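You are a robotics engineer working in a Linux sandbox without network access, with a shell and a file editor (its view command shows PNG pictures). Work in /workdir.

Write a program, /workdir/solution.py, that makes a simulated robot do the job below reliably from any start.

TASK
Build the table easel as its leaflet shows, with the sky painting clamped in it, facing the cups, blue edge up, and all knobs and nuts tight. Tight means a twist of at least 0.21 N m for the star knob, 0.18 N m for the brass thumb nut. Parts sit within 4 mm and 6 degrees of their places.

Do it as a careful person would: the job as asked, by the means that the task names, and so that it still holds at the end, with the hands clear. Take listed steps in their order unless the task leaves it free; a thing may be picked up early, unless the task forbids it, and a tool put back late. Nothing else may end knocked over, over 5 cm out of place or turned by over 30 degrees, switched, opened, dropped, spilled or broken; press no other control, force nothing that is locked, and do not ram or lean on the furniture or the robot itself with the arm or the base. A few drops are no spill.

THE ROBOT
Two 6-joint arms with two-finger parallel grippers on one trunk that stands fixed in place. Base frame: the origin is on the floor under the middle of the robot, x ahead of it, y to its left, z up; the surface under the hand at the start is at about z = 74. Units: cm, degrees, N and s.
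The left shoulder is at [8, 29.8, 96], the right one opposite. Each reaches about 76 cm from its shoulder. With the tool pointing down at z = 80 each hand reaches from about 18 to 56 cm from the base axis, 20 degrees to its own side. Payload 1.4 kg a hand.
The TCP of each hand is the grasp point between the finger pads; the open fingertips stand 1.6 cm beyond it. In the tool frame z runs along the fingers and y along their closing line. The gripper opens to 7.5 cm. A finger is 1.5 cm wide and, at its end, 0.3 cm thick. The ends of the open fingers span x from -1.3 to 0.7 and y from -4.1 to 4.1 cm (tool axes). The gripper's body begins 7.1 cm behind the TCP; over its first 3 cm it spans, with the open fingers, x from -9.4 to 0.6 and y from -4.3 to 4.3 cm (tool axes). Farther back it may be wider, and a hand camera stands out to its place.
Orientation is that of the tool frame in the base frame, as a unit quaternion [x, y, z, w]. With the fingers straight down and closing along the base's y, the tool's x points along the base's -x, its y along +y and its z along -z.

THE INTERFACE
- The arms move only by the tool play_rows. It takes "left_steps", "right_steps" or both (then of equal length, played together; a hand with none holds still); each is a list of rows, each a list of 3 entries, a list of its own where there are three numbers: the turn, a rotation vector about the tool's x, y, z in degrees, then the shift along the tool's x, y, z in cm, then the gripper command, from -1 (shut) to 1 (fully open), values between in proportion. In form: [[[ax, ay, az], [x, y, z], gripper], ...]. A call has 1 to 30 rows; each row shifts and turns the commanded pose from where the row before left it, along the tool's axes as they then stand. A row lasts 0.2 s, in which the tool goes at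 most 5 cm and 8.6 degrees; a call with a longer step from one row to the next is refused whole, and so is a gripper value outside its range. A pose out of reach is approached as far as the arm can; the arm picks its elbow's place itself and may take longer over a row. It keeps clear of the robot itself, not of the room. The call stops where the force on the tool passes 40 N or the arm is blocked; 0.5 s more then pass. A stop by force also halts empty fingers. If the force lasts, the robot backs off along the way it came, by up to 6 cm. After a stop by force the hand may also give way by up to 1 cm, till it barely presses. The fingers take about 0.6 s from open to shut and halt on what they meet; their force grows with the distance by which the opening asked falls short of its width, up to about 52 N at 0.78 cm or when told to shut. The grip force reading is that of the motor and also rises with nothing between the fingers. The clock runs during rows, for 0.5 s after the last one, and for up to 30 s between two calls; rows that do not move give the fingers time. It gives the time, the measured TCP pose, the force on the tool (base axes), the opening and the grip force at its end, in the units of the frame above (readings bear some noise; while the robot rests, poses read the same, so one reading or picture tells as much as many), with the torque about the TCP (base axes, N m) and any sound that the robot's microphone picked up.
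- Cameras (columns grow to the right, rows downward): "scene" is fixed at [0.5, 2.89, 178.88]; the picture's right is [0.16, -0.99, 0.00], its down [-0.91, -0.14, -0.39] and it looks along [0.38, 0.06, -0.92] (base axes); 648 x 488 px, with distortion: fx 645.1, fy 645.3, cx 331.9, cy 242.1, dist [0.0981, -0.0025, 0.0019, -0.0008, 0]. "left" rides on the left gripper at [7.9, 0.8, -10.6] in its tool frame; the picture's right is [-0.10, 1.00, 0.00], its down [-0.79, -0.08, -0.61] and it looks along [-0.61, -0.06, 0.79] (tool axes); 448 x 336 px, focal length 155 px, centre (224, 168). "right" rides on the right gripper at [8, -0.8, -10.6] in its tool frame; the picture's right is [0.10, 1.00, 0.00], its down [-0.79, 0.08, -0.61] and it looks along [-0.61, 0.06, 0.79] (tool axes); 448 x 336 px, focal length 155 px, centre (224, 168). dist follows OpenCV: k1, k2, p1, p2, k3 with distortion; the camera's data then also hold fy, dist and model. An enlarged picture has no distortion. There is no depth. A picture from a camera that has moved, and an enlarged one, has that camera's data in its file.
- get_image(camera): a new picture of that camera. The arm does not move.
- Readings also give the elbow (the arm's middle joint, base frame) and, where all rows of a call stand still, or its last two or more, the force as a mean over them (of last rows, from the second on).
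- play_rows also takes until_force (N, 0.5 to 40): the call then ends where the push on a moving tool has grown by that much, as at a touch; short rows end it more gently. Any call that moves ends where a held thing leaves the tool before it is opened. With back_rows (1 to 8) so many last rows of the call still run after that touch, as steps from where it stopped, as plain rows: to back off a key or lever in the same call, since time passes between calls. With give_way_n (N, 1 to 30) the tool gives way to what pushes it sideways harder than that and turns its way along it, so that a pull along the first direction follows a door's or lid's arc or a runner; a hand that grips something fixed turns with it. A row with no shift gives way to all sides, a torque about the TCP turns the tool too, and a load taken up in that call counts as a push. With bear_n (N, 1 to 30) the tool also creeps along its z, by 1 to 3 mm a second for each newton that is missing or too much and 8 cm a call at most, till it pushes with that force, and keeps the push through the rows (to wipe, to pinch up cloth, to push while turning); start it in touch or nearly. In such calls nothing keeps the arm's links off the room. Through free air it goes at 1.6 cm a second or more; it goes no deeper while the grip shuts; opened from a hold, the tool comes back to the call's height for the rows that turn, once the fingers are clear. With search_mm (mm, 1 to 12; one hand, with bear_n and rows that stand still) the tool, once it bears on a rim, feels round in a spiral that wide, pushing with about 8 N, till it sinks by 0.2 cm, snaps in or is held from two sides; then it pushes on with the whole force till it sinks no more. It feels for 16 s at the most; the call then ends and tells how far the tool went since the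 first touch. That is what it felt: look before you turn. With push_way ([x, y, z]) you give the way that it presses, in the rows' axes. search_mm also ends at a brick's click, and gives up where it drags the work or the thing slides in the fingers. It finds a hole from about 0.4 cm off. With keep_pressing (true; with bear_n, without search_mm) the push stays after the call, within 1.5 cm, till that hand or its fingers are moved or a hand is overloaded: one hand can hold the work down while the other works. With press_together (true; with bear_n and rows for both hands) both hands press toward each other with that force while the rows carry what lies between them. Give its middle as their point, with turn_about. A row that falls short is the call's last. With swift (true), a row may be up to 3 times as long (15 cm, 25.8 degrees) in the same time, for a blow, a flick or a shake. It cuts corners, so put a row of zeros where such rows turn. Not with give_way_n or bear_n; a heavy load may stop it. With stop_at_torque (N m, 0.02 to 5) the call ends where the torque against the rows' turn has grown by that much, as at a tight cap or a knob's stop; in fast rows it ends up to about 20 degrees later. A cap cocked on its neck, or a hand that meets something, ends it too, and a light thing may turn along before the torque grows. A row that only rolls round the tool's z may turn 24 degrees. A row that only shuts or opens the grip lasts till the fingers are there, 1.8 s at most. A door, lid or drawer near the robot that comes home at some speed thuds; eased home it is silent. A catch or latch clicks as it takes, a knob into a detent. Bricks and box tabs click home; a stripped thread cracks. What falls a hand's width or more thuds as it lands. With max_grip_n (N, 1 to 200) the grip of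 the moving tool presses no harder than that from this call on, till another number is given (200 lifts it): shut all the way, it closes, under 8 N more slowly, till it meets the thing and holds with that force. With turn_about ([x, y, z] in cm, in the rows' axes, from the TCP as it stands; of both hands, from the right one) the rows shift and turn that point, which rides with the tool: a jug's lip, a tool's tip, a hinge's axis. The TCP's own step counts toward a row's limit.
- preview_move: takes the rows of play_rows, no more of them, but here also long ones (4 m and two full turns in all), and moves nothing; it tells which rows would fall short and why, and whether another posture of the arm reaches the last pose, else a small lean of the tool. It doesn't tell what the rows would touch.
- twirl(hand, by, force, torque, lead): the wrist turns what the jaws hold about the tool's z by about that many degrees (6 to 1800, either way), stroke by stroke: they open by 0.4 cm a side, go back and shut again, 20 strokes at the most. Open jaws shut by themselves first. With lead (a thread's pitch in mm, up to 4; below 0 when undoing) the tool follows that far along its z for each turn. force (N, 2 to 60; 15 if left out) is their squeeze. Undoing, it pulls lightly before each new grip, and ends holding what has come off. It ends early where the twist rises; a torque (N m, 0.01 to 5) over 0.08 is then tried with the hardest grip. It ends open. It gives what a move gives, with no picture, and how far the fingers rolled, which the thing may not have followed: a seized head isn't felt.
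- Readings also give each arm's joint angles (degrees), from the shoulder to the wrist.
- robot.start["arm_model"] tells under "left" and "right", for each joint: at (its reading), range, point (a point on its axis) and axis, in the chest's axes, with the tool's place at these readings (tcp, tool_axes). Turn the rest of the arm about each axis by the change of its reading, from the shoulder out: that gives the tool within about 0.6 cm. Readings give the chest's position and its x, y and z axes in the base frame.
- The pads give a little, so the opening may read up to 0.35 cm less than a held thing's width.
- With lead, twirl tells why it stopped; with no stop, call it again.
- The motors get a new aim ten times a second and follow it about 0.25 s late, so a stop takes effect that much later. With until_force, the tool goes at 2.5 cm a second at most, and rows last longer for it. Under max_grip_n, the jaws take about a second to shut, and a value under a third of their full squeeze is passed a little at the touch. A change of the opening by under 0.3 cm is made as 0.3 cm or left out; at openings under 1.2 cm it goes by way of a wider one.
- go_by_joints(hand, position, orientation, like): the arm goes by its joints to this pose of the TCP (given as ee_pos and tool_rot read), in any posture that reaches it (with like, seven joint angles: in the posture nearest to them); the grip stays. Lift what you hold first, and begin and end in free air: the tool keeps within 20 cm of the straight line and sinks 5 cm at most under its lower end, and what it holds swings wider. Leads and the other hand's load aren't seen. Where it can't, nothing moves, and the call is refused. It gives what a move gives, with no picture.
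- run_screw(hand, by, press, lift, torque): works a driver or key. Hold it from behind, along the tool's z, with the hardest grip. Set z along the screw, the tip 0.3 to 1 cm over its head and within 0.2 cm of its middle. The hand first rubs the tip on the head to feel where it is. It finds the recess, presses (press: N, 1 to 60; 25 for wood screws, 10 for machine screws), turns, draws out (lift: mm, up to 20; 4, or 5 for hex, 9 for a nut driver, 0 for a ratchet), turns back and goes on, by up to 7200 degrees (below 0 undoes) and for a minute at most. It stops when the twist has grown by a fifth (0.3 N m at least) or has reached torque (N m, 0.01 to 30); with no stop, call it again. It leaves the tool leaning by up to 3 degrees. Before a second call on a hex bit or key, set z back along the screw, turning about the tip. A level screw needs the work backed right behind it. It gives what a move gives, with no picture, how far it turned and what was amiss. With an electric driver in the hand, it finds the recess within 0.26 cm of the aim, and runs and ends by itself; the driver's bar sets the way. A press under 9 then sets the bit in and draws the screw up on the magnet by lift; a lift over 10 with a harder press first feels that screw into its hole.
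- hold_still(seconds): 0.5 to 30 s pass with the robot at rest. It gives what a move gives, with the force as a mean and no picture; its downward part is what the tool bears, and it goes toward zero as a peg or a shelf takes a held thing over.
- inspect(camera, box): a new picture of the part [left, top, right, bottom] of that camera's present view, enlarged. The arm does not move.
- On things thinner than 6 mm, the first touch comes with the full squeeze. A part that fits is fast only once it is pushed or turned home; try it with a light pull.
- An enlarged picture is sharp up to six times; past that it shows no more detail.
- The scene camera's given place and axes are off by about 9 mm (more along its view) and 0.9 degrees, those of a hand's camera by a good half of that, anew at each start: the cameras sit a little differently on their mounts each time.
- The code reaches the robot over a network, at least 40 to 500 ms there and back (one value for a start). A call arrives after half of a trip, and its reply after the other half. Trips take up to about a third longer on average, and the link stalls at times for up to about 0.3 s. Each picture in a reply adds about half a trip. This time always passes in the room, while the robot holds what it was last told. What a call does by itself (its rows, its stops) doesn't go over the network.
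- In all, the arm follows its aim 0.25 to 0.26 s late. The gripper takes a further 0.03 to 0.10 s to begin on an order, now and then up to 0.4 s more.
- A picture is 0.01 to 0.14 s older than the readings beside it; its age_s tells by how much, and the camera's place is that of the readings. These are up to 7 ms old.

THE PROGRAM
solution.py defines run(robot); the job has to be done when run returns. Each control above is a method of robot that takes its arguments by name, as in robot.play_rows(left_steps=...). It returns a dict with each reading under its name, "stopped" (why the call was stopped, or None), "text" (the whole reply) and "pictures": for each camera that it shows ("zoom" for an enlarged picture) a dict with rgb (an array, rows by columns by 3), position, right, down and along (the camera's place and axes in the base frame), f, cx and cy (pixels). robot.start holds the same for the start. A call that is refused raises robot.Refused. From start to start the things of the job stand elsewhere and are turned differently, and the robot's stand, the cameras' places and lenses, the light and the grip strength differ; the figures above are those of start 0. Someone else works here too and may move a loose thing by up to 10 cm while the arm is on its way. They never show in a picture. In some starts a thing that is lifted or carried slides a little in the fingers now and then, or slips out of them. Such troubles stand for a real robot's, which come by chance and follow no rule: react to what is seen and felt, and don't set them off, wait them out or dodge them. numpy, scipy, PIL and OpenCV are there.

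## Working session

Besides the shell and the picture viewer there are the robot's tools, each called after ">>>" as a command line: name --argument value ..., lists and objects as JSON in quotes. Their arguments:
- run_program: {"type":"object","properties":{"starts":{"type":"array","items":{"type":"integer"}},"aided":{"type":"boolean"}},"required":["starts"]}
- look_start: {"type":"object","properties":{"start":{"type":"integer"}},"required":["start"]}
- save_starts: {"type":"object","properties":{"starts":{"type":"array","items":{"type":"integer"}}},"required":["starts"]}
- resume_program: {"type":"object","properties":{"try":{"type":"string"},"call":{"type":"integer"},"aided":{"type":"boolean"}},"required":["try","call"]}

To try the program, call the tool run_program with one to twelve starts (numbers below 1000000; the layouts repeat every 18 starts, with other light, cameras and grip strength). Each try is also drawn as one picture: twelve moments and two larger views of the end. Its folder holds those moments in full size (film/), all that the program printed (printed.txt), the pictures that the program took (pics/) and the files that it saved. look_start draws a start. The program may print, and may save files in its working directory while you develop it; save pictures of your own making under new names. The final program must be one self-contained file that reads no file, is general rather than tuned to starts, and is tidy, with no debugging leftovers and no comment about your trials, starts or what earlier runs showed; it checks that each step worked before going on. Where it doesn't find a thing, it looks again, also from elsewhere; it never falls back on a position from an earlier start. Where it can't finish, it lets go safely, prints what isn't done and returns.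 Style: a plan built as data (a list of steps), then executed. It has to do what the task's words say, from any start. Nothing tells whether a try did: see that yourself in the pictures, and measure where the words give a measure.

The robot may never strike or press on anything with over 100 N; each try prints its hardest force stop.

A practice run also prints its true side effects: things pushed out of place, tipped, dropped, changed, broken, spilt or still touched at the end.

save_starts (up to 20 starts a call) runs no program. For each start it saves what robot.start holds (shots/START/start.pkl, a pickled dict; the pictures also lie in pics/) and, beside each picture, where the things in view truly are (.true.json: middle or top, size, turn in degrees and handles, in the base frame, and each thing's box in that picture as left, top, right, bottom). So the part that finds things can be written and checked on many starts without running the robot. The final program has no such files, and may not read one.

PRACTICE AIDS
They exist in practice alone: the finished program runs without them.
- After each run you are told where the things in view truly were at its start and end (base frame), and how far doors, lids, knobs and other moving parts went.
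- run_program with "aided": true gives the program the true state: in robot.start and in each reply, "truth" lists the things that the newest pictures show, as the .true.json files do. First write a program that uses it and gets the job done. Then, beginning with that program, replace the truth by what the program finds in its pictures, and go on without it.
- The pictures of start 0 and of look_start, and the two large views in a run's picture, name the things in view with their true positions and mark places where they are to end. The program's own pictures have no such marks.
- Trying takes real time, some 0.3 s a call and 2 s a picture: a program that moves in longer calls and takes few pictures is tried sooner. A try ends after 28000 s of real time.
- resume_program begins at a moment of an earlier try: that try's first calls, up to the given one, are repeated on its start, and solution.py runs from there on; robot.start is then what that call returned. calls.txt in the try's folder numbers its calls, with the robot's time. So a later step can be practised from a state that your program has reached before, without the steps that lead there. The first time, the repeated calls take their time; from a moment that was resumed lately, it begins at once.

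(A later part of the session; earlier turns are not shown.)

```bash
cd /workdir; cat src/d_view.py src/e_arm.py
```

```text
# ---------------------------------------------------------------- fitting models to pictures

def picture_pose(picture):
    R = np.c_[picture["right"], picture["down"], picture["along"]]
    return pose(Rotation.from_matrix(R).as_matrix(), picture["position"])


class View:
    """A picture with the body that took it."""

    def __init__(self, picture, camera):
        self.camera, self.rgb = camera, np.ascontiguousarray(picture["rgb"])
        self.f = np.array([picture["f"], picture.get("fy", picture["f"])])
        self.centre = np.array([picture["cx"], picture["cy"]]) - 0.5
        self.size = np.array(self.rgb.shape[1::-1])
        if picture.get("dist") is not None:
            K = np.array([[self.f[0], 0, self.centre[0]], [0, self.f[1], self.centre[1]], [0, 0, 1]])
            self.rgb = cv2.undistort(self.rgb, K, np.asarray(picture["dist"], float))
        tone = cv2.GaussianBlur(np.sqrt(self.rgb.astype(np.float32) + 8), (0, 0), 0.8)
        self.gx = cv2.Scharr(tone, -1, 1, 0) / 32
        self.gy = cv2.Scharr(tone, -1, 0, 1) / 32
        self.grain = max(0.03, float(np.median(np.linalg.norm(self.gx, axis=2))))
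        self.charts = {}

    def project(self, Q):
        """Pixels of points given in the camera's axes."""
        return Q[..., :2] / np.maximum(Q[..., 2:], 1e-3) * self.f + self.centre

    def pixels(self, P):
        return self.project(apply(inv(self.camera.T), P))

    def inside(self, U, border=3):
        return np.all((U >= border) & (U <= self.size - 1 - border), axis=-1)

    def rays(self, U):
        return np.concatenate([(U - self.centre) / self.f, np.ones(U.shape[:-1] + (1,))], -1) @ self.camera.T[:3, :3].T

    def ground(self, U, z):
        """Where the rays of these pixels meet the level z."""
        eye, rays = self.camera.T[:3, 3], self.rays(np.asarray(U, float))
        return eye + rays * ((z - eye[2]) / np.minimum(rays[..., 2:], -1e-3))

    def hidden(self, P, screens, owner=None):
        eye, hidden = self.camera.T[:3, 3], np.zeros(len(P), bool)
        camera = inv(self.camera.T)
        U = self.project(apply(camera, P))
        for body in screens:
            if body.kind == "lens" and body.parent is self.camera.parent:
                continue
            T = body.T
            Q = apply(camera @ T, body.shape.corners)
            V = self.project(Q)
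            if Q[:, 2].max() < 0 or Q[:, 2].min() > 1 and ((V.min(0) > U.max(0) + 5) | (V.max(0) < U.min(0) - 5)).any():
                continue
            back = inv(T)
            inset = 0.06 if body is owner else -0.15 if body.kind == "robot" else 0.03
            hidden |= body.shape.hides(apply(back, eye), apply(back, P), inset)
        return hidden

    def normals(self, T, P, D):
        """Pixels, unit normals and foreshortening of the edge points of a body at T."""
        M = inv(self.camera.T) @ T
        Q, E = apply(M, P), D @ M[:3, :3].T
        way = E[:, :2] - Q[:, :2] * (E[:, 2:] / np.maximum(Q[:, 2:], 1e-3))
        return self.project(Q), unit(np.c_[-way[:, 1], way[:, 0]]), np.linalg.norm(way, axis=1), Q

    def visible(self, body, screens, spacing=3.0):
        """The body's edge points that this picture can show, thinned out to a few pixels apart."""
        T = body.T
        P, D = body.shape.outline(apply(inv(T), self.camera.T[:3, 3]))
        U, N, length, Q = self.normals(T, P, D)
        keep = np.flatnonzero(self.inside(U) & (Q[:, 2] > 2) & (length > 0.2))
        if len(keep):
            stride = np.cumsum(Shape.STEP * length[keep] * self.f[0] / Q[keep, 2] / spacing).astype(int)
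            keep = keep[np.r_[True, np.diff(stride) > 0]]
            keep = keep[~self.hidden(apply(T, P[keep]), [body] + [s for s in screens if s is not body], body)]
        return P[keep], D[keep]

    def response(self, U, N):
        """How strongly the colour changes across the normals N (and not along them), in units of the grain."""
        at = U.astype(np.float32)
        gx, gy = (cv2.remap(g, at[..., 0], at[..., 1], cv2.INTER_LINEAR) for g in (self.gx, self.gy))
        nx, ny = N[:, None, 0, None], N[:, None, 1, None]
        across = np.linalg.norm(gx * nx + gy * ny, axis=2)
        return np.maximum(across - 0.7 * np.linalg.norm(gy * nx - gx * ny, axis=2), 0) / self.grain

    def edginess(self, U, N, blur):
        """How much of an edge across N there is within about blur pixels of U: up to 1, and near 0 in clutter."""
        blur = min((1.2, 2.0, 3.0, 4.5, 6.5), key=lambda level: abs(level - blur))
        if blur not in self.charts:
            angles = np.arange(8) * np.pi / 8
            across = [np.linalg.norm(self.gx * math.cos(t) + self.gy * math.sin(t), axis=2) for t in angles]
            charts = [np.maximum(across[k] - 0.8 * across[k - 4], 0) / self.grain for k in range(8)]
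            disc = cv2.getStructuringElement(cv2.MORPH_ELLIPSE, (2 * int(blur * 0.8) + 1,) * 2)
            charts = np.array([cv2.GaussianBlur(cv2.dilate(c / (c + 6), disc), (0, 0), 0.55 * blur) for c in charts])
            self.charts[blur] = np.pad(charts - 0.7 * charts.mean(0), ((0, 0), (1, 1), (1, 1)))
        at = np.clip(U + 1.5, 0, self.size + 1).astype(int)
        way = np.round(np.arctan2(N[..., 1], N[..., 0]) * 8 / np.pi).astype(int) % 8
        return self.charts[blur][way, at[..., 1], at[..., 0]]

    def edges_near(self, U, N, reach):
        """For each point, the offset along its normal to the likeliest edge, and that edge's weight."""
        steps = np.arange(-math.ceil(reach) - 1, math.ceil(reach) + 2, dtype=float)
        line = U[:, None] + steps[None, :, None] * N[:, None]
        side = 1.2 * np.c_[-N[:, 1], N[:, 0]][:, None]
        S = (self.response(line - side, N) + self.response(line, N) + self.response(line + side, N)) / 3
        mid = S[:, 1:-1]
        peaks = np.where((mid >= S[:, :-2]) & (mid > S[:, 2:]) & (mid > 1.6), mid / (mid + 5), 0)
        best = (peaks * np.exp(-0.7 * (steps[1:-1] / reach) ** 2)).argmax(1)
        rows = np.arange(len(U))
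        a, b, c = S[rows, best], S[rows, best + 1], S[rows, best + 2]
        offset = steps[best + 1] + np.clip(0.5 * (a - c) / np.minimum(a - 2 * b + c, -1e-6), -0.5, 0.5)
        return offset, np.minimum(peaks[rows, best] * 1.8, 1.0)

    def support(self, body, screens):
        """The share of the body's visible edge points that the picture confirms, and their number."""
        P, D = self.visible(body, screens)
        if len(P) < 4:
            return 0.0, 0
        U, N, _, Q = self.normals(body.T, P, D)
        tolerance = np.clip(0.07 * self.f[0] / np.median(Q[:, 2]), 1.0, 3.0)
        offset, weight = self.edges_near(U, N, tolerance + 0.5)
        return float(np.mean((weight > 0) & (np.abs(offset) < tolerance))), len(P)


def play(turns=(0, 0, 0), shifts=(0, 0, 0)):
    """How far a body may be off: turns (degrees) and shifts (cm) along its parent's axes, as columns."""
    sigma = np.r_[np.radians(np.broadcast_to(turns, 3)), np.broadcast_to(shifts, 3)]
    return np.diag(sigma)[:, sigma > 0]


def pivot_of(body):
    """A held thing turns about the grasp point, all else about its own origin (given in the parent's axes)."""
    return np.zeros(3) if body.parent is not None and body.parent.kind == "tool" else body.local[:3, 3]


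def nudged(local, pivot, step):
    return shift(*pivot) @ twist(step) @ shift(*-pivot) @ local


def pixel_rates(view, body, P, free):
    """How the pixels of a body's points move with the free numbers (points x 2 x numbers)."""
    C, world = view.camera.T, apply(body.T, P)
    Q = apply(inv(C), world)
    depth = np.maximum(Q[:, 2], 1.0)[:, None, None]
    slope = (C[:3, :2].T - Q[:, :2, None] / depth * C[:3, 2]) * view.f[:, None] / depth
    J = np.zeros((len(P), 2, next(iter(free.values())).shape[1]))
    for sign, chain in ((1, body.chain()), (-1, view.camera.chain())):
        for node in chain:
            if node in free:
                frame = node.parent.T if node.parent else np.eye(4)
                arm = (world - apply(frame, pivot_of(node)))[:, None]
                rates = np.concatenate([np.cross(arm, slope) @ frame[:3, :3], slope @ frame[:3, :3]], 2)
                J += sign * (rates.reshape(-1, 6) @ free[node]).reshape(J.shape)
    return J


def rough_fit(seen, free, rng):
    """Search the widest directions of the doubt by trial, where it is too wide for following the nearest edges."""
    keep = 500 / max(500, sum(len(item[2]) for item in seen))
    sets = []
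    for view, body, P, D in seen:
        some = rng.random(len(P)) < max(keep, 20 / len(P))
        U, N, *_ = view.normals(body.T, P[some], D[some])
        sets.append((view, U, N, pixel_rates(view, body, P[some], free)))
    J = np.concatenate([item[3] for item in sets])
    _, sizes, ways = np.linalg.svd(J.reshape(-1, J.shape[2]) / math.sqrt(len(J)), full_matrices=False)
    sizes, ways = sizes[:7], ways[:7]
    if sizes[0] < 2.0:
        return np.zeros(J.shape[2])
    trials, blur = np.r_[np.zeros((1, len(sizes))), 1.25 * rng.normal(size=(4000, len(sizes)))], min(6.0, max(1.5, sizes[0] / 2.5))
    while True:
        scores = -0.004 * (trials ** 2).sum(1)
        for view, U, N, rates in sets:
            scores += view.edginess(U + np.einsum("pik,tk->tpi", rates @ ways.T, trials), N, blur).sum(1) / len(J)
        trials = trials[np.argsort(-scores)[:25]]
        if blur < 1.3:
            return trials[0] @ ways
        trials = np.r_[trials, np.repeat(trials, 40, 0) + rng.normal(size=(1000, len(sizes))) * np.minimum(0.7, 0.6 * blur / sizes)]
        blur = max(1.2, blur * 0.65)


def fit(views, targets, free, screens, reaches=(4, 3, 2.5, 2, 1.5), rng=None):
    """Move the free bodies till the targets' edges lie on those in the views.

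    free tells each body's step for a common row of numbers, each of which is expected to be about 1 in size.
    Returns these numbers and their covariance."""
    def move():
        for body, basis in free.items():
            body.local = nudged(*first[body], basis @ a)

    def sight():
        seen = [(view, body, *view.visible(body, screens)) for view in views for body in targets]
        return [item for item in seen if len(item[2]) >= 4]

    first = {body: (body.local, pivot_of(body)) for body in free}
    n = next(iter(free.values())).shape[1]
    a, H = np.zeros(n), np.eye(n)
    seen = sight()
    if seen and rng is not None:
        a = rough_fit(seen, free, rng)
        move()
    for k, reach in enumerate(reaches):
        if k == 2 or (k == 0 and a.any()):
            seen = sight()
        terms = []
        for view, body, P, D in seen:
            U, N, *_ = view.normals(body.T, P, D)
            offset, weight = view.edges_near(U, N, reach)
            terms.append((offset, weight * view.inside(U, 1), np.einsum("pi,pik->pk", N, pixel_rates(view, body, P, free))))
        if not terms:
            break
        r, w, J = (np.concatenate(part) for part in zip(*terms))
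        step = np.zeros(n)
        for scale in (0.8, 0.5, 0.35, 0.3):
            W = w / (1 + ((r - J @ step) / (scale * reach)) ** 2) ** 2 / (0.6 + 0.25 * reach) ** 2
            H = J.T @ (J * W[:, None]) + np.eye(n)
            step = np.linalg.solve(H, J.T @ (W * r) - a)
        a = a + step
        move()
    return a, np.linalg.inv(H)


# ---------------------------------------------------------------- an arm as it truly stands

JOINT_AXES = (2, 1, 1, 1, 0, 2)
WEIGHTS = ((1, (0, 0, 15), 1.3), (2, (14, 0, 5), 1.0), (3, (4, 0, -4), 0.5), (6, (-4, 0, -9), 0.8))
ERRORS, PASSING = 28, slice(22, 28)
FINGER_CLOUDS = {way: FINGERS[way].cloud(0.8) for way in FINGERS}
LIMB_CLOUDS = {2: LIMBS[2].cloud(3.0), 3: LIMBS[3].cloud(2.2)}


def error_terms(F):
    """How the tool is turned and shifted from its reading by one standard deviation of each of the arm's errors.

    They are: the joints' zeros, their sag, the hand's seat, the stand's, and a rest that passes as the arm moves."""
    R, p = F[6][:3, :3], F[6][:3, 3]
    axes = np.array([frame[:3, k] for frame, k in zip(F, JOINT_AXES)])
    origins = np.array([frame[:3, 3] for frame in F[:6]])
    J = np.r_[axes.T, np.cross(axes, p - origins).T]
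    centres = np.array([apply(F[i], c) for i, c, _ in WEIGHTS])
    borne = np.triu(np.ones((4, 4))) * [mass for *_, mass in WEIGHTS]
    arms = borne @ centres - borne.sum(1)[:, None] * origins[1:5]
    torques = 0.098 * (arms[:, 0] * axes[1:5, 1] - arms[:, 1] * axes[1:5, 0])
    return np.hstack([J * math.radians(1.7), J[:, 1:5] * torques * np.radians([0.3, 0.3, 1, 1]),
                      np.kron(np.diag([math.radians(1.5), 0.35]), R), play(1.0, 0.35), play(0.25, 0.12)])


class Arm:
    """One arm: its readings, what is known of their errors, and its bodies."""

    def __init__(self, side, mount):
        self.side, self.errors = side, np.zeros(ERRORS)
        self.reading, self.gap, self.grip, self.load = np.eye(4), 7.5, 1.0, None
        self.tool = Body("tool", None, np.eye(4))
        self.camera = Body("camera", None, mount, self.tool)
        self.fingers = [Body("robot", FINGERS[way], np.eye(4), self.tool) for way in (-1, 1)]
        self.hand = [Body("robot", HAND_SHAPE, np.eye(4), self.tool), Body("lens", lens_shape(mount), np.eye(4), self.tool)]
        self.limbs = [Body("robot", shape, np.eye(4)) for shape in LIMBS]
        self.hand_cloud = np.vstack([body.shape.cloud(1.3) for body in self.hand])

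    @property
    def q(self):
        return inverse(self.side, self.reading)

    def bodies(self):
        return self.fingers + self.hand + self.limbs

    def tool_of(self, F):
        return nudged(F[6], F[6][:3, 3], error_terms(F) @ self.errors)

    def update(self):
        F = links(self.side, self.q)
        self.tool.local = self.tool_of(F)
        for way, finger in zip((-1, 1), self.fingers):
            finger.local = shift(y=way * self.gap / 2)
        for limb, frame in zip(self.limbs, F):
            limb.local = frame

    def joints_for(self, T, rounds=2):
        """The joint readings with which the tool is truly at T."""
        aim, q = T, inverse(self.side, T)
        for _ in range(rounds):
            if q is not None:
                aim = aim @ inv(self.tool_of(links(self.side, q))) @ T
                q = inverse(self.side, aim)
        return q

    def room(self, qs, gap, obstacles, load=None, floor=TABLE):
        """The least clearance (cm) of the arm, and of points that it carries, over these postures."""
        fingers = np.vstack([FINGER_CLOUDS[way] + (0, way * gap / 2, 0) for way in (-1, 1)])
        carried = np.vstack([fingers, self.hand_cloud] + ([] if load is None else [load]))
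        pad = np.r_[0.06 * (1.55 - fingers[:, 2]), np.full(len(self.hand_cloud), 0.5), np.zeros(0 if load is None else len(load)),
                    np.full(sum(map(len, LIMB_CLOUDS.values())), 0.5)]
        clouds, least = [], 9.0
        for q in qs:
            F = links(self.side, q)
            hand = apply(self.tool_of(F), carried)
            clouds += [hand] + [apply(F[i], cloud) for i, cloud in LIMB_CLOUDS.items()]
            for i in range(3):
                least = min(least, LIMBS[i].distance(apply(inv(F[i]), hand[len(fingers)::3])).min() + 1.0)
        return min(least, clearance(np.vstack(clouds), obstacles, np.tile(pad, len(qs)), floor))


def clearance(P, obstacles, pad=0.0, floor=TABLE):
    """How far the points keep from the floor level and the obstacles, less their pads; from 3 cm on, all is one."""
    d = P[:, 2] - floor
    low, high = P.min(0) - 3.5, P.max(0) + 3.5
    for body in obstacles:
        lo, hi = body.bounds()
        if np.all(lo < high) and np.all(hi > low):
            near = np.flatnonzero(P[:, 2] < hi[2] + 3.5)
            for k in (0, 1):
                near = near[np.abs(P[near, k] - (lo[k] + hi[k]) / 2) < (hi[k] - lo[k]) / 2 + 3.5]
            if len(near):
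                d[near] = np.minimum(d[near], body.shape.distance(apply(inv(body.T), P[near])))
    return min(3.0, float((d - pad).min()))


class Doubt:
    """The joint covariance of all that is estimated: poses of bodies and errors of arms."""

    def __init__(self):
        self.spans, self.P = {}, np.zeros((0, 0))

    def reset(self, key, basis):
        if key not in self.spans:
            self.spans[key] = slice(len(self.P), len(self.P) + len(basis))
            self.P = np.pad(self.P, (0, len(basis)))
        self.P[self.spans[key]] = self.P[:, self.spans[key]] = 0
        self.widen(key, basis)

    def widen(self, key, basis):
        self.P[self.spans[key], self.spans[key]] += basis @ basis.T

    def fade(self, arm, keep):
        """The passing part of an arm's error is renewed as the arm moves."""
        rows = np.arange(len(self.P))[self.spans[arm]][PASSING]
        arm.errors[PASSING] *= keep
        self.P[rows] *= keep
        self.P[:, rows] *= keep
        self.P[rows, rows] += 1 - keep ** 2

    def freedom(self, bodies, arms):
        """The steps of these bodies and of the arms' tools for a row of unit numbers, and the whole state's steps."""
        A = np.zeros((len(bodies) + len(arms), 6, len(self.P)))
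        for rows, key in zip(A, bodies + arms):
            rows[:, self.spans[key]] = error_terms(links(key.side, key.q)) if key in arms else np.eye(6)
        A = A.reshape(-1, len(self.P))
        sizes, ways = np.linalg.eigh(A @ self.P @ A.T)
        sizes, ways = np.sqrt(sizes[sizes > 1e-10]), ways[:, sizes > 1e-10]
        steps = (ways * sizes).reshape(-1, 6, len(sizes))
        return dict(zip(bodies + [arm.tool for arm in arms], steps)), self.P @ A.T @ ways / sizes

    def accept(self, gain, a, spread):
        change = gain @ a
        self.P -= gain @ (np.eye(len(a)) - spread) @ gain.T
        for key, span in self.spans.items():
            if isinstance(key, Arm):
                key.errors += change[span]
                key.update()
            else:
                key.local = nudged(key.local, pivot_of(key), change[span])
```

```bash
cd /workdir; cat src/f_plan.py src/h_shop.py src/i_grasp.py src/j_work.py
```

```text
# ---------------------------------------------------------------- finding a way for an arm

JOINT_PACE = np.array([1.0, 1.0, 0.8, 0.5, 0.45, 0.3])


def between(a, b, step=3.0):
    n = max(1, math.ceil(np.abs((b - a) * JOINT_PACE).max() / step))
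    return [a + (b - a) * (k + 1) / n for k in range(n)]


def line_of(A, B, cm=1.5, degrees=5.0):
    """Poses on the straight way from A to B, without A."""
    far, angle = gap_between(A, B)
    n = max(1, math.ceil(far / cm), math.ceil(angle / degrees))
    return [blend(A, B, (k + 1) / n) for k in range(n)]


def find_way(arm, goal, obstacles, rng, margin=1.8):
    """Postures that lead from the present one to the goal and keep the margin, or as much of it as the ends do."""
    start, gap = arm.q, max(arm.gap, 3.75 * (1 + arm.grip) if arm.load is None else 0)
    load = None if arm.load is None else apply(arm.load.local, arm.load.shape.cloud(1.0))
    ends = [(q, arm.room([q], gap, obstacles, load) - 0.25) for q in (start, goal)]

    def free(a, b):
        qs = between(a, b)
        needs = np.array([min([margin] + [room + 0.07 * max(0, np.abs((q - end) * JOINT_PACE).max() - 2) for end, room in ends])
                          for q in qs]).round(1)
        for need in np.unique(needs)[::-1]:
            some = [q for q, n in zip(qs, needs) if n == need]
            if any(arm.room(some[k::3], gap, obstacles, load) < need for k in range(min(3, len(some)))):
                return False
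        return True

    def shortened(way):
        short = [way[0]]
        while len(way) > 1:
            k = next((k for k in range(len(way) - 1, 1, -1) if free(way[0], way[k])), 1)
            way = way[k:]
            short.append(way[0])
        return short

    def eased(q):
        """Postures that raise the hand or draw it back."""
        T = forward(arm.side, q)
        ways = [shift(z=h) @ T for h in (4, 9, 16)] + [shift(z=h) @ T @ shift(z=-6) for h in (0, 6)]
        return [p for p in (inverse(arm.side, W) for W in ways) if slack(p) > 2]

    if free(start, goal):
        return [start, goal]
    trees = [[[q]] + [[q, p] for p in eased(q) if free(q, p)] for q in (start, goal)]
    pairs = sorted(itertools.product(*trees), key=lambda pair: pair[0][-1][1] + pair[0][-1][2] + pair[1][-1][1] + pair[1][-1][2])
    for a, b in pairs[:6]:
        if free(a[-1], b[-1]):
            return shortened(a + b[::-1])
    for trial in range(300):
        wide = min(1.0, 0.3 + trial / 100)
        q = start + (goal - start) * rng.random() + rng.normal(size=6) * wide * (35, 30, 30, 35, 35, 40) - (0, 12, 12, 0, 0, 0)
        q = np.clip(q, LIMITS[:, 0] + (4, 4, 30, 4, 4, 4), LIMITS[:, 1] - 4)
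        if not upright_wrist(arm.side, q) or arm.room([q], gap, obstacles, load) < margin:
            continue
        joined = []
        for tree in trees:
            near = sorted(tree, key=lambda way: np.linalg.norm((way[-1] - q) * JOINT_PACE))[:2]
            way = next((way + [q] for way in near if free(way[-1], q)), None)
            if way:
                tree.append(way)
                joined.append(way)
        if len(joined) == 2:
            return shortened(joined[0] + joined[1][-2::-1])
    return None


def upright_wrist(side, q):
    """Whether the wrist keeps well ahead of the shoulder's axis, where poses and postures match one to one."""
    F = links(side, q)
    return apply(inv(F[0]), F[4][:3, 3])[0] > 9


# ---------------------------------------------------------------- the robot and what it knows

class Trouble(Exception):
    """A step did not go as it should."""


LYING = play((0, 0, 1), (1, 1, 0))


def read_pose(reply, side):
    return pose(Rotation.from_quat(reply[side + "_tool_rot"]).as_matrix(), reply[side + "_ee_pos"])


def row(A, B, grip):
    step = untwist(inv(A) @ B)
    return [np.degrees(step[:3]).round(4).tolist(), step[3:].round(4).tolist(), grip]


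def paced(poses, cm, degrees):
    """Rows' poses along a finely given way, with a gentle start and end."""
    lengths = np.cumsum([0] + [max(far / cm, angle / degrees, 1e-6) for far, angle in map(gap_between, poses, poses[1:])])
    n = math.ceil(lengths[-1] + 2) if lengths[-1] > 1 else 1
    speeds = np.minimum(np.minimum(np.arange(n) + 1, n - np.arange(n)) / 3, 1)
    marks = np.interp(np.cumsum(speeds) / speeds.sum() * lengths[-1], lengths, np.arange(len(poses)))
    return [blend(poses[k], poses[k + 1], m - k) for m in marks for k in [min(int(m), len(poses) - 2)]]


class Shop:
    """Moves the arms, takes pictures and keeps the model of the table in step with them."""

    def __init__(self, robot):
        start = robot.start
        self.robot, self.rng, self.doubt = robot, np.random.default_rng(0), Doubt()
        self.things, self.fixtures = [], [Body("robot", STAND, np.eye(4))]
        self.scene = Body("camera", None, picture_pose(start["pictures"]["scene"]))
        self.doubt.reset(self.scene, play(0.7, 0.8))
        self.arms, self.lenses = [], {"scene": start["pictures"]["scene"]}
        for side in SIDE:
            arm = Arm(side, inv(read_pose(start, side)) @ picture_pose(start["pictures"][side]))
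            arm.reading = arm.aim = read_pose(start, side)
            self.doubt.reset(arm, np.eye(ERRORS))
            self.doubt.reset(arm.camera, play(0.35, 0.4))
            self.arms.append(arm)
            self.lenses[side] = start["pictures"][side]
        self.read(start)

    def read(self, reply):
        for arm in self.arms:
            far, angle = gap_between(arm.reading, read_pose(reply, arm.side))
            arm.reading, arm.gap = read_pose(reply, arm.side), reply[arm.side + "_finger_gap"]
            self.doubt.fade(arm, math.exp(-far / 25 - angle / 50 - (0.06 if far > 0.03 else 0)))
            arm.update()
        return reply

    def other(self, arm):
        return self.arms[1 - self.arms.index(arm)]

    def obstacles(self, arm, but=()):
        things = [thing for thing in self.things if thing is not arm.load and thing not in but]
        return things + self.fixtures + self.other(arm).bodies()

    def add(self, kind, T, doubt):
        thing = Body(kind, SHAPES[kind], T)
        self.things.append(thing)
        self.doubt.reset(thing, doubt)
        return thing

    # -- moving

    def play(self, arm, aims, **options):
        """Play rows through these commanded poses; tells why they stopped, if they did."""
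        for k in range(0, len(aims), 30):
            some = aims[k:k + 30]
            rows = [row(A, B, arm.grip) for A, B in zip([arm.aim] + some, some)]
            reply = self.read(self.robot.play_rows(**{arm.side + "_steps": rows}, **options))
            arm.aim = arm.reading if reply["stopped"] else some[-1]
            note("play", arm.side, len(rows), options, reply)
            if reply["stopped"]:
                return reply["stopped"]
        return None

    def reading_for(self, arm, T):
        q = arm.joints_for(T)
        if slack(q) < -0.5:
            raise Trouble("a pose is out of the %s arm's reach" % arm.side)
        return forward(arm.side, q)

    def glide(self, arm, T, cm=1.0, degrees=4.0, **options):
        """Move the tool straight to T."""
        way = [arm.aim] + line_of(arm.aim, self.reading_for(arm, T), 50, 50)
        return self.play(arm, paced(way, cm, degrees), **options)

    def settle(self, arm, T, cm=1.0, close=0.05):
        """Move the tool straight to T through free air, and make up for what it falls short."""
        for _ in range(4):
            far, angle = gap_between(arm.tool.T, T)
            if far < close and angle < 5 * close:
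                return
            arm.aim = arm.reading
            if self.glide(arm, T, cm):
                raise Trouble("the %s hand was stopped" % arm.side)
            close *= 1.3
        if gap_between(arm.tool.T, T)[0] > 0.5:
            raise Trouble("the %s hand falls short" % arm.side)

    def travel(self, arm, T):
        """Bring the tool to T round all that is in the way."""
        goal = inverse(arm.side, self.reading_for(arm, T))
        way = find_way(arm, goal, self.obstacles(arm), self.rng)
        if way is None:
            raise Trouble("there is no free way for the %s arm" % arm.side)
        arm.aim = arm.reading
        aims = []
        for a, b in zip(way, way[1:]):
            poses = [forward(arm.side, q) for q in [a] + between(a, b, 1.5)]
            aims += paced(poses, *((3.5, 7.5) if arm.load is None else (2.5, 6.0)))
        if self.play(arm, aims) or gap_between(arm.reading, arm.aim)[0] > 3:
            raise Trouble("the %s arm was held up on its way" % arm.side)

    def open(self, arm, gap):
        arm.grip = float(np.clip(gap / 3.75 - 1, -1, 1))
        self.play(arm, [arm.aim])

    def shut(self, arm, force):
        arm.grip = -1.0
        self.play(arm, [arm.aim] * 2, max_grip_n=force)

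    # -- looking

    def shoot(self, arm=None, around=None):
        """A picture of an arm's camera or of the scene camera; an enlarged one of the points around, if given."""
        name, camera = (arm.side, arm.camera) if arm else ("scene", self.scene)
        if around is None:
            return View(self.robot.get_image(camera=name)["pictures"][name], camera)
        lens = self.lenses[name]
        size = np.array(lens["rgb"].shape[1::-1])
        Q = apply(inv(camera.T), around)
        U = np.clip(Q[:, :2] / np.maximum(Q[:, 2:], 1) * lens["f"] + (lens["cx"], lens["cy"]), 0, size)
        half = size / 2 * np.clip(((np.ptp(U, axis=0) + 16) / size).max(), 0.22, 1)
        middle = np.clip((U.min(0) + U.max(0)) / 2, half, size - half)
        box = np.r_[middle - half, middle + half].round().astype(int).tolist()
        return View(self.robot.inspect(camera=name, box=box)["pictures"]["zoom"], camera)

    def screens(self):
        return self.things + self.fixtures[:1] + [body for arm in self.arms for body in arm.bodies()]

    def supports(self, views, bodies):
        """For each body, the share of its visible edge that the views confirm, and how many points that is."""
        screens, shares = self.screens(), {}
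        for body in bodies:
            each = np.array([view.support(body, screens) for view in views])
            shares[body] = (each[:, 0] @ each[:, 1] / max(1, each[:, 1].sum()), int(each[:, 1].sum()))
        return shares

    def study(self, views, targets=None):
        """Bring the model into line with these pictures. Returns the supports of the things in view."""
        arms = [arm for arm in self.arms if any(view.camera is arm.camera for view in views)]
        screens = self.screens()
        if targets is None:
            targets = [thing for thing in self.things if any(len(view.visible(thing, screens)[0]) >= 8 for view in views)]
        for attempt in range(2):
            nodes = {node for body in targets + [view.camera for view in views] for node in body.chain()}
            bodies = [key for key in self.doubt.spans if key in nodes]
            free, gain = self.doubt.freedom(bodies, [arm for arm in self.arms if arm in arms or arm.tool in nodes])
            before = {body: body.local for body in free}
            a, spread = fit(views, targets, free, screens, rng=self.rng)
            if attempt == 0:
                shares = self.supports(views, targets)
            for body, local in before.items():
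                body.local = local
            good = [body for body in targets if shares[body][0] > 0.4]
            if len(good) == len(targets) or attempt == 1:
                self.doubt.accept(gain, a, spread)
            if len(good) in (0, len(targets)):
                break
            targets = good
        note("study", views, shares, self)
        return shares

    def look(self, arm, around=None):
        for thing in self.things:
            if thing.parent is None:
                self.doubt.widen(thing, LYING * [0.1, 0.03, 0.03])
        return self.study([self.shoot(arm)] + ([] if around is None else [self.shoot(arm, around)]))


# ---------------------------------------------------------------- choosing how to hold a part

def grasp(point, yaw=0.0, pitch=0.0, depth=0.7):
    """The tool in a part's axes, with the given point between its pads, depth beyond the TCP."""
    return tool_at(point, yaw, pitch) @ shift(-0.1, 0, -depth)


def lowest(G, gap):
    return min(apply(G, FINGERS[way].corners + (0, way * gap / 2, 0))[:, 2].min() for way in (-1, 1))


def raised(G, level):
    """The same grasp with the fingers' lowest point at this level."""
    return shift(z=level - lowest(G, 0)) @ G


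Grasp = collections.namedtuple("Grasp", "pose width opening cost")
ROUND, TWO_WAYS, ONE_WAY = range(0, 360, 15), (0, 180), (0,)
ALONG_Z = turn(X, 90) @ turn(Z, 90)


def across(width, opening, places, level, pitches, ideal=0):
    """Grasps across a part that lies along x, from both of its ends' sides."""
    return [Grasp(turn(Z, yaw) @ raised(grasp((x, 0, level + 0.8), 0, pitch), level), width, opening,
                  abs(x) / 4 + abs(pitch - ideal) / 30) for yaw in TWO_WAYS for x in places for pitch in pitches]


def about(width, opening, height, level, pitches):
    """Grasps of a round part; the first pitch is the best."""
    return [Grasp(raised(grasp((0, 0, height), 0, pitch, 0.75), level), width, opening, abs(pitch - pitches[0]) / 15)
            for pitch in pitches]


Handling = collections.namedtuple("Handling", "turns squeeze grasps")
HANDLING = {
    "base": Handling(ONE_WAY, 60, [Grasp(shift(0, STUD_Y, BOARD) @ g.pose, *g[1:]) for g in across(4, 5.6, (0,), 0.5, (0, 15, -15, 30))]),
    "beam": Handling(TWO_WAYS, 60, across(4, 5.0, (0,), 1.4, (0, 15, 30, -15))),
    "knob": Handling(ROUND, 60, about(2.9, 4.4, 0.95, 0.25, (0, 15, 30, 45))),
    "upright": Handling(TWO_WAYS, 60, [Grasp(ALONG_Z @ raised(grasp((z, 0, 0), 0, pitch), -0.7), 1.8, 3.0, abs(z - 9) / 3 + abs(pitch + 20) / 15)
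                                       for z in (9, 11, 13) for pitch in (-25, -20, -12, 0)]),
    "peg": Handling(ROUND, 60, about(1.4, 2.8, 3.8, 3.05, (-30, -22, -12, 0))),
    "ledge": Handling(ONE_WAY, 60, across(5.6, 6.8, (-8.6,), 0.2, (47,), 47)),
    "painting": Handling(ONE_WAY, 30, across(1.76, 3.4, (0,), 11.2, (20, 30, 45), 20) + across(1.76, 3.4, (-7.8,), 11.0, (45, 60), 45)),
    "clamp": Handling(ONE_WAY, 60, across(5.8, 7.2, (0, -3, -5.5), 0.3, (0, 15, 30, 45), 15)),
    "rail": Handling(TWO_WAYS, 60, across(2.4, 3.8, (0, -2.5, -5), 0.2, (0, 15, 30, 45), 15)),
    "nut": Handling(ROUND, 60, about(2.6, 4.0, 1.05, 0.3, (25, 35, 45))),
    "cup": Handling(ROUND, 12, about(4.3, 5.8, 2.6, 1.6, (30, 45, 15))),
}

Option = collections.namedtuple("Option", "cost arm grasp pose")


def strain(arm, tools):
    """The postures for these tool poses, and how hard they are on the arm."""
    qs, worst = [], 99.0
    for T in tools:
        if slack(inverse(arm.side, T)) < -5:
            return None, math.inf
        qs.append(arm.joints_for(T, 1))
        worst = min(worst, slack(qs[-1]))
        if worst < 3 or not upright_wrist(arm.side, qs[-1]):
            return None, math.inf
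    return qs, max(0.0, 30 - worst) ** 2 / 150 + sum(abs(qs[-1][4:]) / (90, 200))


def best_pose(arm, held, poses, offsets, obstacles, gap=None):
    """The best of a part's poses for this grasp, with the hand going through the offsets from it."""
    tried = []
    for T in poses:
        qs, cost = strain(arm, [shift(*offset) @ T @ held.pose for offset in offsets])
        if qs:
            tried.append((cost, qs, T))
    best = Option(math.inf, arm, held, None)
    for cost, qs, T in sorted(tried, key=lambda item: item[0]):
        if cost < best.cost:
            room = arm.room(qs[-1:], gap or held.opening, obstacles, floor=TABLE - 1)
            if room > 0:
                room = min(room, arm.room(qs[:-1], gap or held.opening, obstacles, floor=TABLE - 1))
            if room > 0 and cost + 4 * max(0, 0.8 - room) < best.cost:
                best = Option(cost + 4 * max(0, 0.8 - room), arm, held, T)
    return best


def variants(kind, T):
    return [T @ turn(Z, angle) for angle in HANDLING[kind].turns]


# ---------------------------------------------------------------- handling the parts

Seat = collections.namedtuple("Seat", "kind pose way depth")
LIFT = [4.5 * Z, 2 * Z, 0 * Z]
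IN_HAND = play((0.6, 1.5, 0.6), (0.15, 0.06, 0.15))


def reach_of(body, margin=0.6):
    """The corners of a box round the body."""
    lo, hi = body.bounds()
    return np.array(list(itertools.product(*zip(lo - margin, hi + margin))))


class Builder(Shop):

    def park(self, arm):
        self.travel(arm, tool_at((17, 50 * SIDE[arm.side], 100), yaw=55 * SIDE[arm.side]))

    def engage(self, arm):
        if abs(self.other(arm).tool.T[1, 3]) < 45:
            self.park(self.other(arm))

    def fixed_things(self, but=()):
        return [thing for thing in self.things if thing not in but] + self.fixtures

    def way_in(self, seat):
        way = self.base.T[:3, :3] @ seat.way
        return [way * d for d in np.linspace(seat.depth + 1.2, 0, 3 + int(seat.depth / 5))]

    def choose(self, part, seat):
        best = (math.inf, None, None)
        obstacles = self.fixed_things([part])
        for arm, held in itertools.product(self.arms, HANDLING[part.kind].grasps):
            if held.cost < best[0]:
                pick = best_pose(arm, held, variants(part.kind, part.T), LIFT, obstacles)
                if held.cost + pick.cost < best[0]:
                    put = best_pose(arm, held, variants(part.kind, self.base.T @ seat.pose), self.way_in(seat), obstacles, held.width + 0.8)
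                    if held.cost + pick.cost + put.cost < best[0]:
                        best = (held.cost + pick.cost + put.cost, pick, put)
        return best

    def pick(self, part, option):
        arm, held = option.arm, option.grasp
        relative = inv(part.T) @ option.pose
        self.engage(arm)
        self.open(arm, held.opening)
        self.travel(arm, shift(z=4.5) @ part.T @ relative @ held.pose)
        small = np.ptp(part.shape.corners, axis=0).max() < 6
        for height in (4.5, 1.8):
            self.settle(arm, shift(z=height) @ part.T @ relative @ held.pose, close=0.2)
            shares = self.look(arm, reach_of(part) if small and height < 3 else None)
            if shares.get(part, (0, 0))[0] < 0.45:
                raise Trouble("the %s is not where it was" % part.kind)
        T = part.T @ relative @ held.pose
        self.settle(arm, shift(z=1.2) @ T)
        self.settle(arm, T, 0.5)
        self.shut(arm, HANDLING[part.kind].squeeze)
        if abs(arm.gap - held.width + 0.1) > 0.45:
            raise Trouble("the fingers did not close on the %s" % part.kind)
        note("in hand", fmt(inv(relative @ held.pose) @ inv(inv(arm.tool.T) @ part.T)))
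        part.parent, arm.load = arm.tool, part
        part.local = inv(held.pose)
        self.doubt.reset(part, IN_HAND)
        self.glide(arm, shift(z=4.5) @ arm.tool.T)
        self.look(arm, reach_of(part) if small else None)
        note("lifted", fmt(held.pose @ part.local))

    def align(self, arm, seat, spin, out, around=None):
        """Bring the held part in line with its seat, this far out; returns the tool's pose for any such distance."""
        part = arm.load

        def tool(d):
            return self.base.T @ shift(*(seat.way * d)) @ seat.pose @ spin @ inv(part.local)

        for _ in range(3):
            self.settle(arm, tool(out))
            self.look(arm, around and around())
            far, angle = gap_between(part.T, tool(out) @ part.local)
            note("align", out, fmt(inv(tool(out) @ part.local) @ part.T))
            if far < 0.12 and angle < 0.7:
                break
        self.settle(arm, tool(out))
        return tool

    def release(self, arm, gap, parent, doubt):
        part = arm.load
        self.open(arm, gap)
        arm.load = None
        part.attach(parent)
        self.doubt.reset(part, doubt)
```

```bash
cd /workdir; cat dbg.py exp1.py dev.py replay.py mont.py
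```

```text
import pickle, time as _time, traceback
_LOG = open("log.txt", "w"); _N = [0]; _T0 = _time.time(); _NOW = [0]
np.set_printoptions(precision=2, suppress=True, linewidth=200)
def say(*a):
    print("%4.0f #%d" % (_NOW[0], _C[0]), *a, file=_LOG, flush=True)
def _draw(view, bodies, screens):
    im = view.rgb.copy()
    for b in bodies:
        P, D = view.visible(b, screens)
        if len(P) == 0: continue
        U, N, _, Q = view.normals(b.T, P, D); o, w = view.edges_near(U, N, 2)
        for u, oo, ww in zip(U, o, w):
            cv2.circle(im, (int(u[0] * 16), int(u[1] * 16)), 10, (0, 255, 255) if ww > 0 and abs(oo) < 1 else (255, 0, 0), -1, cv2.LINE_AA, 4)
    return im
def note(what, *a):
    if what == "play":
        side, n, options, r = a; _NOW[0] = r["time"]
        extra = " | ".join(l for l in r["text"].split("\n") if l and not l.startswith(("time", "left_", "right_", "chest", "truth", "left joints", "right joints")))[:300]
        say("  play", side[0], n, options or "", np.array(r[side + "_ee_pos"]), "F", r[side + "_wrist_force"], "M", r[side + "_torque"], "gap", r[side + "_finger_gap"], extra)
    elif what == "study":
        views, shares, shop = a; _N[0] += 1
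        say("  study", _N[0], " ".join("%s %.2f/%d" % (b.kind, s, n) for b, (s, n) in shares.items()))
        scr = shop.screens(); ims = [_draw(v, list(shares), scr) for v in views]
        h = max(i.shape[0] for i in ims)
        cv2.imwrite("v%03d.jpg" % _N[0], np.hstack([np.pad(i, ((0, h - len(i)), (0, 0), (0, 0))) for i in ims])[..., ::-1])
    else:
        say(what, *a)
NAMES = {'easel base': 'base', 'foot beam': 'beam', 'star knob': 'knob', 'easel upright': 'upright', 'ledge peg': 'peg', 'canvas ledge': 'ledge', 'sky painting': 'painting', 'top clamp': 'clamp', 'head rail': 'rail', 'brass thumb nut': 'nut', 'dipper cup': 'cup'}
def truth_pose(t):
    T = on_table(t['centre'][0], t['centre'][1], t['yaw'])
    if t['name'] == 'easel upright': T = T @ shift(0, -13.1, .9) @ turn(X, -90)
    if t['name'] == 'sky painting': T = T @ shift(z=.8)
    return T
def fmt(T):
    return "%s %s" % (T[:3, 3].round(2), np.degrees(log3(T[:3, :3])).round(1))
class Rec:
    """logs replies so that a run can be replayed offline"""
    def __init__(self, robot):
        self.robot, self.start, self.Refused = robot, robot.start, robot.Refused
        self.f = open("replies.pkl", "wb"); self.save("start", {}, robot.start)
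    def save(self, name, k, r):
        r = dict(r); r["pictures"] = {c: dict(p, rgb=cv2.imencode(".png", p["rgb"])[1]) for c, p in (r.get("pictures") or {}).items()}
        pickle.dump((name, k, r), self.f); self.f.flush()
    def __getattr__(self, name):
        def call(**k):
            r = getattr(self.robot, name)(**k); self.save(name, k, r); _C[0] += 1; return r
        return call
_C = [0]
def setup(robot):
    w = Builder(Rec(robot))
    for t in robot.start["truth"]:
        k = NAMES[t["name"]]
        b = w.add(k, truth_pose(t), LYING * [1, .2, .2])
        if k == "base": w.base = b
    for arm in w.arms:
        w.study([View(robot.start["pictures"][arm.side], arm.camera)], arm.fingers)
    L, R = w.arms
    w.park(R)
    for p, yaw, pitch in (((33, 18, 95), 0, 0), ((35, 30, 94), -60, 10), ((40, 8, 92), 40, 20), ((40, 15, 92), -80, 30)):
        w.travel(L, tool_at(p, yaw, pitch)); w.look(L); say("err", fmt(inv(L.reading) @ L.tool.T))
    return w
def run(robot):
  try:
    w = setup(robot); L, R = w.arms
    of = lambda k: [t for t in w.things if t.kind == k and t.parent is None]
    seat = Seat("beam", shift(0, STUD_Y, BOARD), Z, STUD_TOP - BOARD)
    part = of("beam")[0]
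    t0 = _time.time(); c, pick, put = w.choose(part, seat); say("choose", c, _time.time() - t0, pick.arm.side, fmt(pick.grasp.pose))
    w.pick(part, pick); arm = pick.arm
    spin = inv(w.base.T @ seat.pose) @ put.pose
    w.travel(arm, shift(z=seat.depth + 1.5) @ put.pose @ inv(part.local))
    w.align(arm, seat, spin, seat.depth + 1.5)
    tool = w.align(arm, seat, spin, seat.depth + 0.4)
    w.glide(arm, tool(1.0), until_force=8)
    say("depth", fmt(inv(w.base.T @ seat.pose @ spin) @ part.T))
    w.glide(arm, tool(0.3), 0.3)
    for d in (0.1, -0.1, -0.3, -0.5, -0.7, -0.3, 0):
        w.glide(arm, tool(d), 0.3); say("depth", d, fmt(inv(w.base.T @ seat.pose @ spin) @ part.T))
    w.release(arm, 5.4, w.base, play((0, 0, .3), .06)); part.local = seat.pose @ spin
    w.glide(arm, shift(z=5) @ arm.tool.T); w.look(arm); say("seated", fmt(part.local))
    seat = Seat("knob", shift(-STUD_X, STUD_Y, BOARD + BEAM), Z, STUD_TOP - BOARD - BEAM)
    c, pick, put, part = min([w.choose(p, seat) + (p,) for p in of("knob")], key=lambda o: o[0]); say("choose", c, pick.arm.side, fmt(pick.grasp.pose))
    w.pick(part, pick); arm = pick.arm
    spin = inv(w.base.T @ seat.pose) @ put.pose
    w.travel(arm, shift(z=seat.depth + 2) @ put.pose @ inv(part.local))
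    w.align(arm, seat, spin, seat.depth + 2, lambda: reach_of(part, 2.5))
    tool = w.align(arm, seat, spin, seat.depth + 0.4, lambda: reach_of(part, 1.5))
    for d in (0.2, 0.1, 0, -0.1, -0.2, -0.3, -0.4, -0.5):
        w.glide(arm, tool(seat.depth + d), 0.3); say("depth", d, fmt(inv(w.base.T @ seat.pose @ spin) @ part.T))
    w.look(arm, reach_of(part, 1.5))
    for k in range(4):
        r = w.read(w.robot.twirl(hand=arm.side, by=360, force=20, torque=0.3, lead=1.25)); note("play", arm.side, 0, "twirl", r)
        w.shoot(arm, reach_of(part, 1.5))
  except Exception:
    say(traceback.format_exc())
import pickle,glob,json,sys,time
for f in sorted(glob.glob('/workdir/src/[a-y]_*.py')): exec(compile(open(f).read(),f,'exec'))
np.set_printoptions(precision=2,suppress=True,linewidth=170)
def draw(view,bodies,screens=None,scale=1,gamma=1):
    im=cv2.resize((255*(view.rgb/255)**gamma).astype(np.uint8),None,fx=scale,fy=scale,interpolation=cv2.INTER_CUBIC)
    for b in bodies:
        P,D=view.visible(b,screens if screens is not None else bodies,spacing=3.0/min(scale,1.5))
        if len(P)==0: continue
        U,N,_,Q=view.normals(b.T,P,D); o,w=view.edges_near(U,N,2)
        for u,oo,ww in zip(U,o,w):
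            p=((u+.5)*scale-.5)*16
            cv2.circle(im,(int(p[0]),int(p[1])),14,(0,255,255) if ww>0 and abs(oo)<1 else (255,0,0),-1,cv2.LINE_AA,4)
    return im
def sheet(ims,path='tmp/a.png',cols=3,size=None):
    h=max(i.shape[0] for i in ims);w=max(i.shape[1] for i in ims)
    W=np.zeros((h*((len(ims)+cols-1)//cols),w*cols,3),np.uint8)
    for k,i in enumerate(ims): W[k//cols*h:k//cols*h+i.shape[0],k%cols*w:k%cols*w+i.shape[1]]=i
    cv2.imwrite(path,W[...,::-1])
def shift_search(view,bodies,screens,R=60,step=1):
    US=[];NS=[]
    for b in bodies:
        P,D=view.visible(b,screens,spacing=6)
        if len(P): U,N,_,Q=view.normals(b.T,P,D); US.append(U);NS.append(N)
    if not US: return None,0
    U=np.vstack(US);N=np.vstack(NS)
    k=np.random.default_rng(0).permutation(len(U))[:200];U=U[k];N=N[k]
    g=np.stack(np.meshgrid(np.arange(-R,R+1,step),np.arange(-R,R+1,step)),-1).reshape(-1,2)
    S=view.response(U[:,None]+g[None],N); S=(S/(S+5)).mean(0)
    d=g[S.argmax()]; c=U.mean(0)
    a,b=unit(view.rays(c+d)),unit(view.rays(c))
    T=view.camera.T.copy(); T[:3,:3]=exp3(np.cross(a,b))@T[:3,:3]; view.camera.place(T)
    return d,S.max()
NAMES={'easel base':'base','foot beam':'beam','star knob':'knob','easel upright':'upright','ledge peg':'peg','canvas ledge':'ledge','sky painting':'painting','top clamp':'clamp','head rail':'rail','brass thumb nut':'nut','dipper cup':'cup'}
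def truth_pose(t):
    T=on_table(t['centre'][0],t['centre'][1],t['yaw'])
    if t['name']=='easel upright': T=T@shift(0,-13.1,.9)@turn(X,-90)
    if t['name']=='sky painting': T=T@shift(z=.8)
    return T
def start_truth(s):
    T={}
    for c in ['scene','left','right']:
        for t in json.load(open(f'/workdir/shots/{s%18}/pics/000_{c}.true.json'))['things']: T[(t['name'],tuple(t['centre']))]=t
    return [Body(NAMES[t['name']],SHAPES[NAMES[t['name']]],truth_pose(t)) for t in T.values()]
def read_pose(r,h): return pose(Rotation.from_quat(r[h+'_tool_rot']).as_matrix(),r[h+'_ee_pos'])
"""python -i replay.py RUNDIR [script]: runs the try's own solution.py (or the given one) against the logged replies"""
import sys,os,pickle,cv2
class End(BaseException): pass
class Replay:
    Refused=type('Refused',(Exception,),{})
    def __init__(s,d,stop=10**9):
        s.f=open(d+'/replies.pkl','rb'); s.n=-1; s.stop=stop; s.start=s.next('start')
    def next(s,name):
        s.n+=1
        if s.n>s.stop: raise End()
        try: n,k,r=pickle.load(s.f)
        except EOFError: raise End()
        if n!=name: print('diverged at',s.n,n,name); raise End()
        for p in r['pictures'].values(): p['rgb']=cv2.imdecode(p['rgb'],1)
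        return r
    def __getattr__(s,name): return lambda **k: s.next(name)
def replay(d,stop=10**9,src=None):
    d=os.path.abspath(d); code=open(src or d+'/solution.py').read(); os.makedirs('/workdir/tmp/replay',exist_ok=True); os.chdir('/workdir/tmp/replay')
    G={}; exec(compile(code,'solution.py','exec'),G); G['Rec']=lambda r:r
    init=G['Shop'].__init__
    def spy(self,robot): G['W']=self; init(self,robot)
    G['Shop'].__init__=spy
    try: G['run'](Replay(d,stop))
    except End: pass
    os.chdir('/workdir'); return G
import sys,glob
from PIL import Image, ImageDraw
def mont(files,out,cols=3,scale=1.0):
    ims=[Image.open(f).convert('RGB') for f in files]
    w=int(max(i.width for i in ims)*scale);h=int(max(i.height for i in ims)*scale)
    rows=(len(ims)+cols-1)//cols
    W=Image.new('RGB',(w*cols,h*rows))
    for k,(im,f) in enumerate(zip(ims,files)):
        if scale!=1: im=im.resize((int(im.width*scale),int(im.height*scale)),Image.LANCZOS)
        d=ImageDraw.Draw(im); d.text((3,3),f.split('/')[-1],fill=(255,255,0))
        W.paste(im,((k%cols)*w,(k//cols)*h))
    W.save(out)
if __name__=='__main__':
    mont(sys.argv[4:],sys.argv[1],int(sys.argv[2]),float(sys.argv[3]))
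```

View /workdir/start0/pics/000_scene.png

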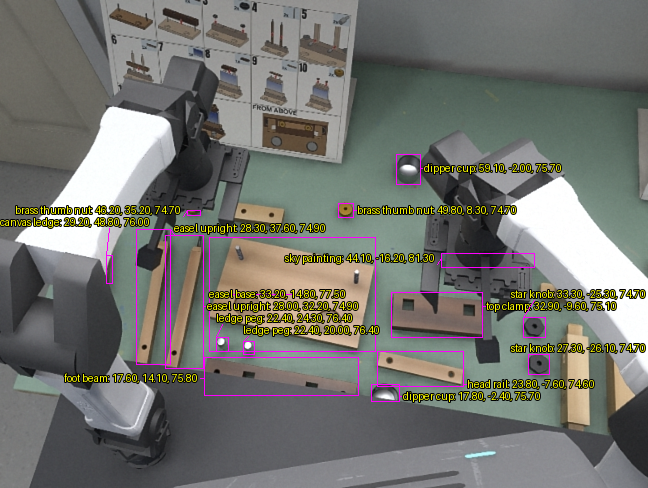

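```bash
cd /workdir; ls runs tmp pics | head -120; for d in runs/00[1-5]*; do echo $d; ls $d $d/pics | head -20 | tr '\n' ' '; echo; done
```

```text
pics:

runs:
002_start1
003_start9
004_start16
005_start0
006_start12
006_start3
006_start9
007_start7
008_start13
008_start16
008_start7
009_start13
009_start2
009_start4
009_start5
009_start6
009_start8
010_start3
011_start12
012_start12
013_start12
014_start30
015_start30

tmp:
D.pkl
F.pkl
a.png
b.png
calib.pkl
fit0.pkl
m0.png
m1.png
m2.png
runs/002_start1
runs/002_start1: pics  runs/002_start1/pics: 000_left.json 000_left.png 000_right.json 000_right.png 000_scene.json 000_scene.png 
runs/003_start9
runs/003_start9: calls.txt film film.png pics printed.txt solution.py  runs/003_start9/pics: 000_left.json 000_left.png 000_right.json 000_right.png 000_scene.json 000_scene.png 001_zoom.json 001_zoom.png 002_zoom.json 002_zoom.png 003_zoom.json 
runs/004_start16
runs/004_start16: calls.txt film film.png pics printed.txt solution.py  runs/004_start16/pics: 000_left.json 000_left.png 000_right.json 000_right.png 000_scene.json 000_scene.png 001_zoom.json 001_zoom.png 002_zoom.json 002_zoom.png 003_zoom.json 
runs/005_start0
runs/005_start0: calls.txt film film.png pics printed.txt solution.py  runs/005_start0/pics: 000_left.json 000_left.png 000_right.json 000_right.png 000_scene.json 000_scene.png 081_left.json 081_left.png 082_zoom.json 082_zoom.png 085_zoom.json 
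```

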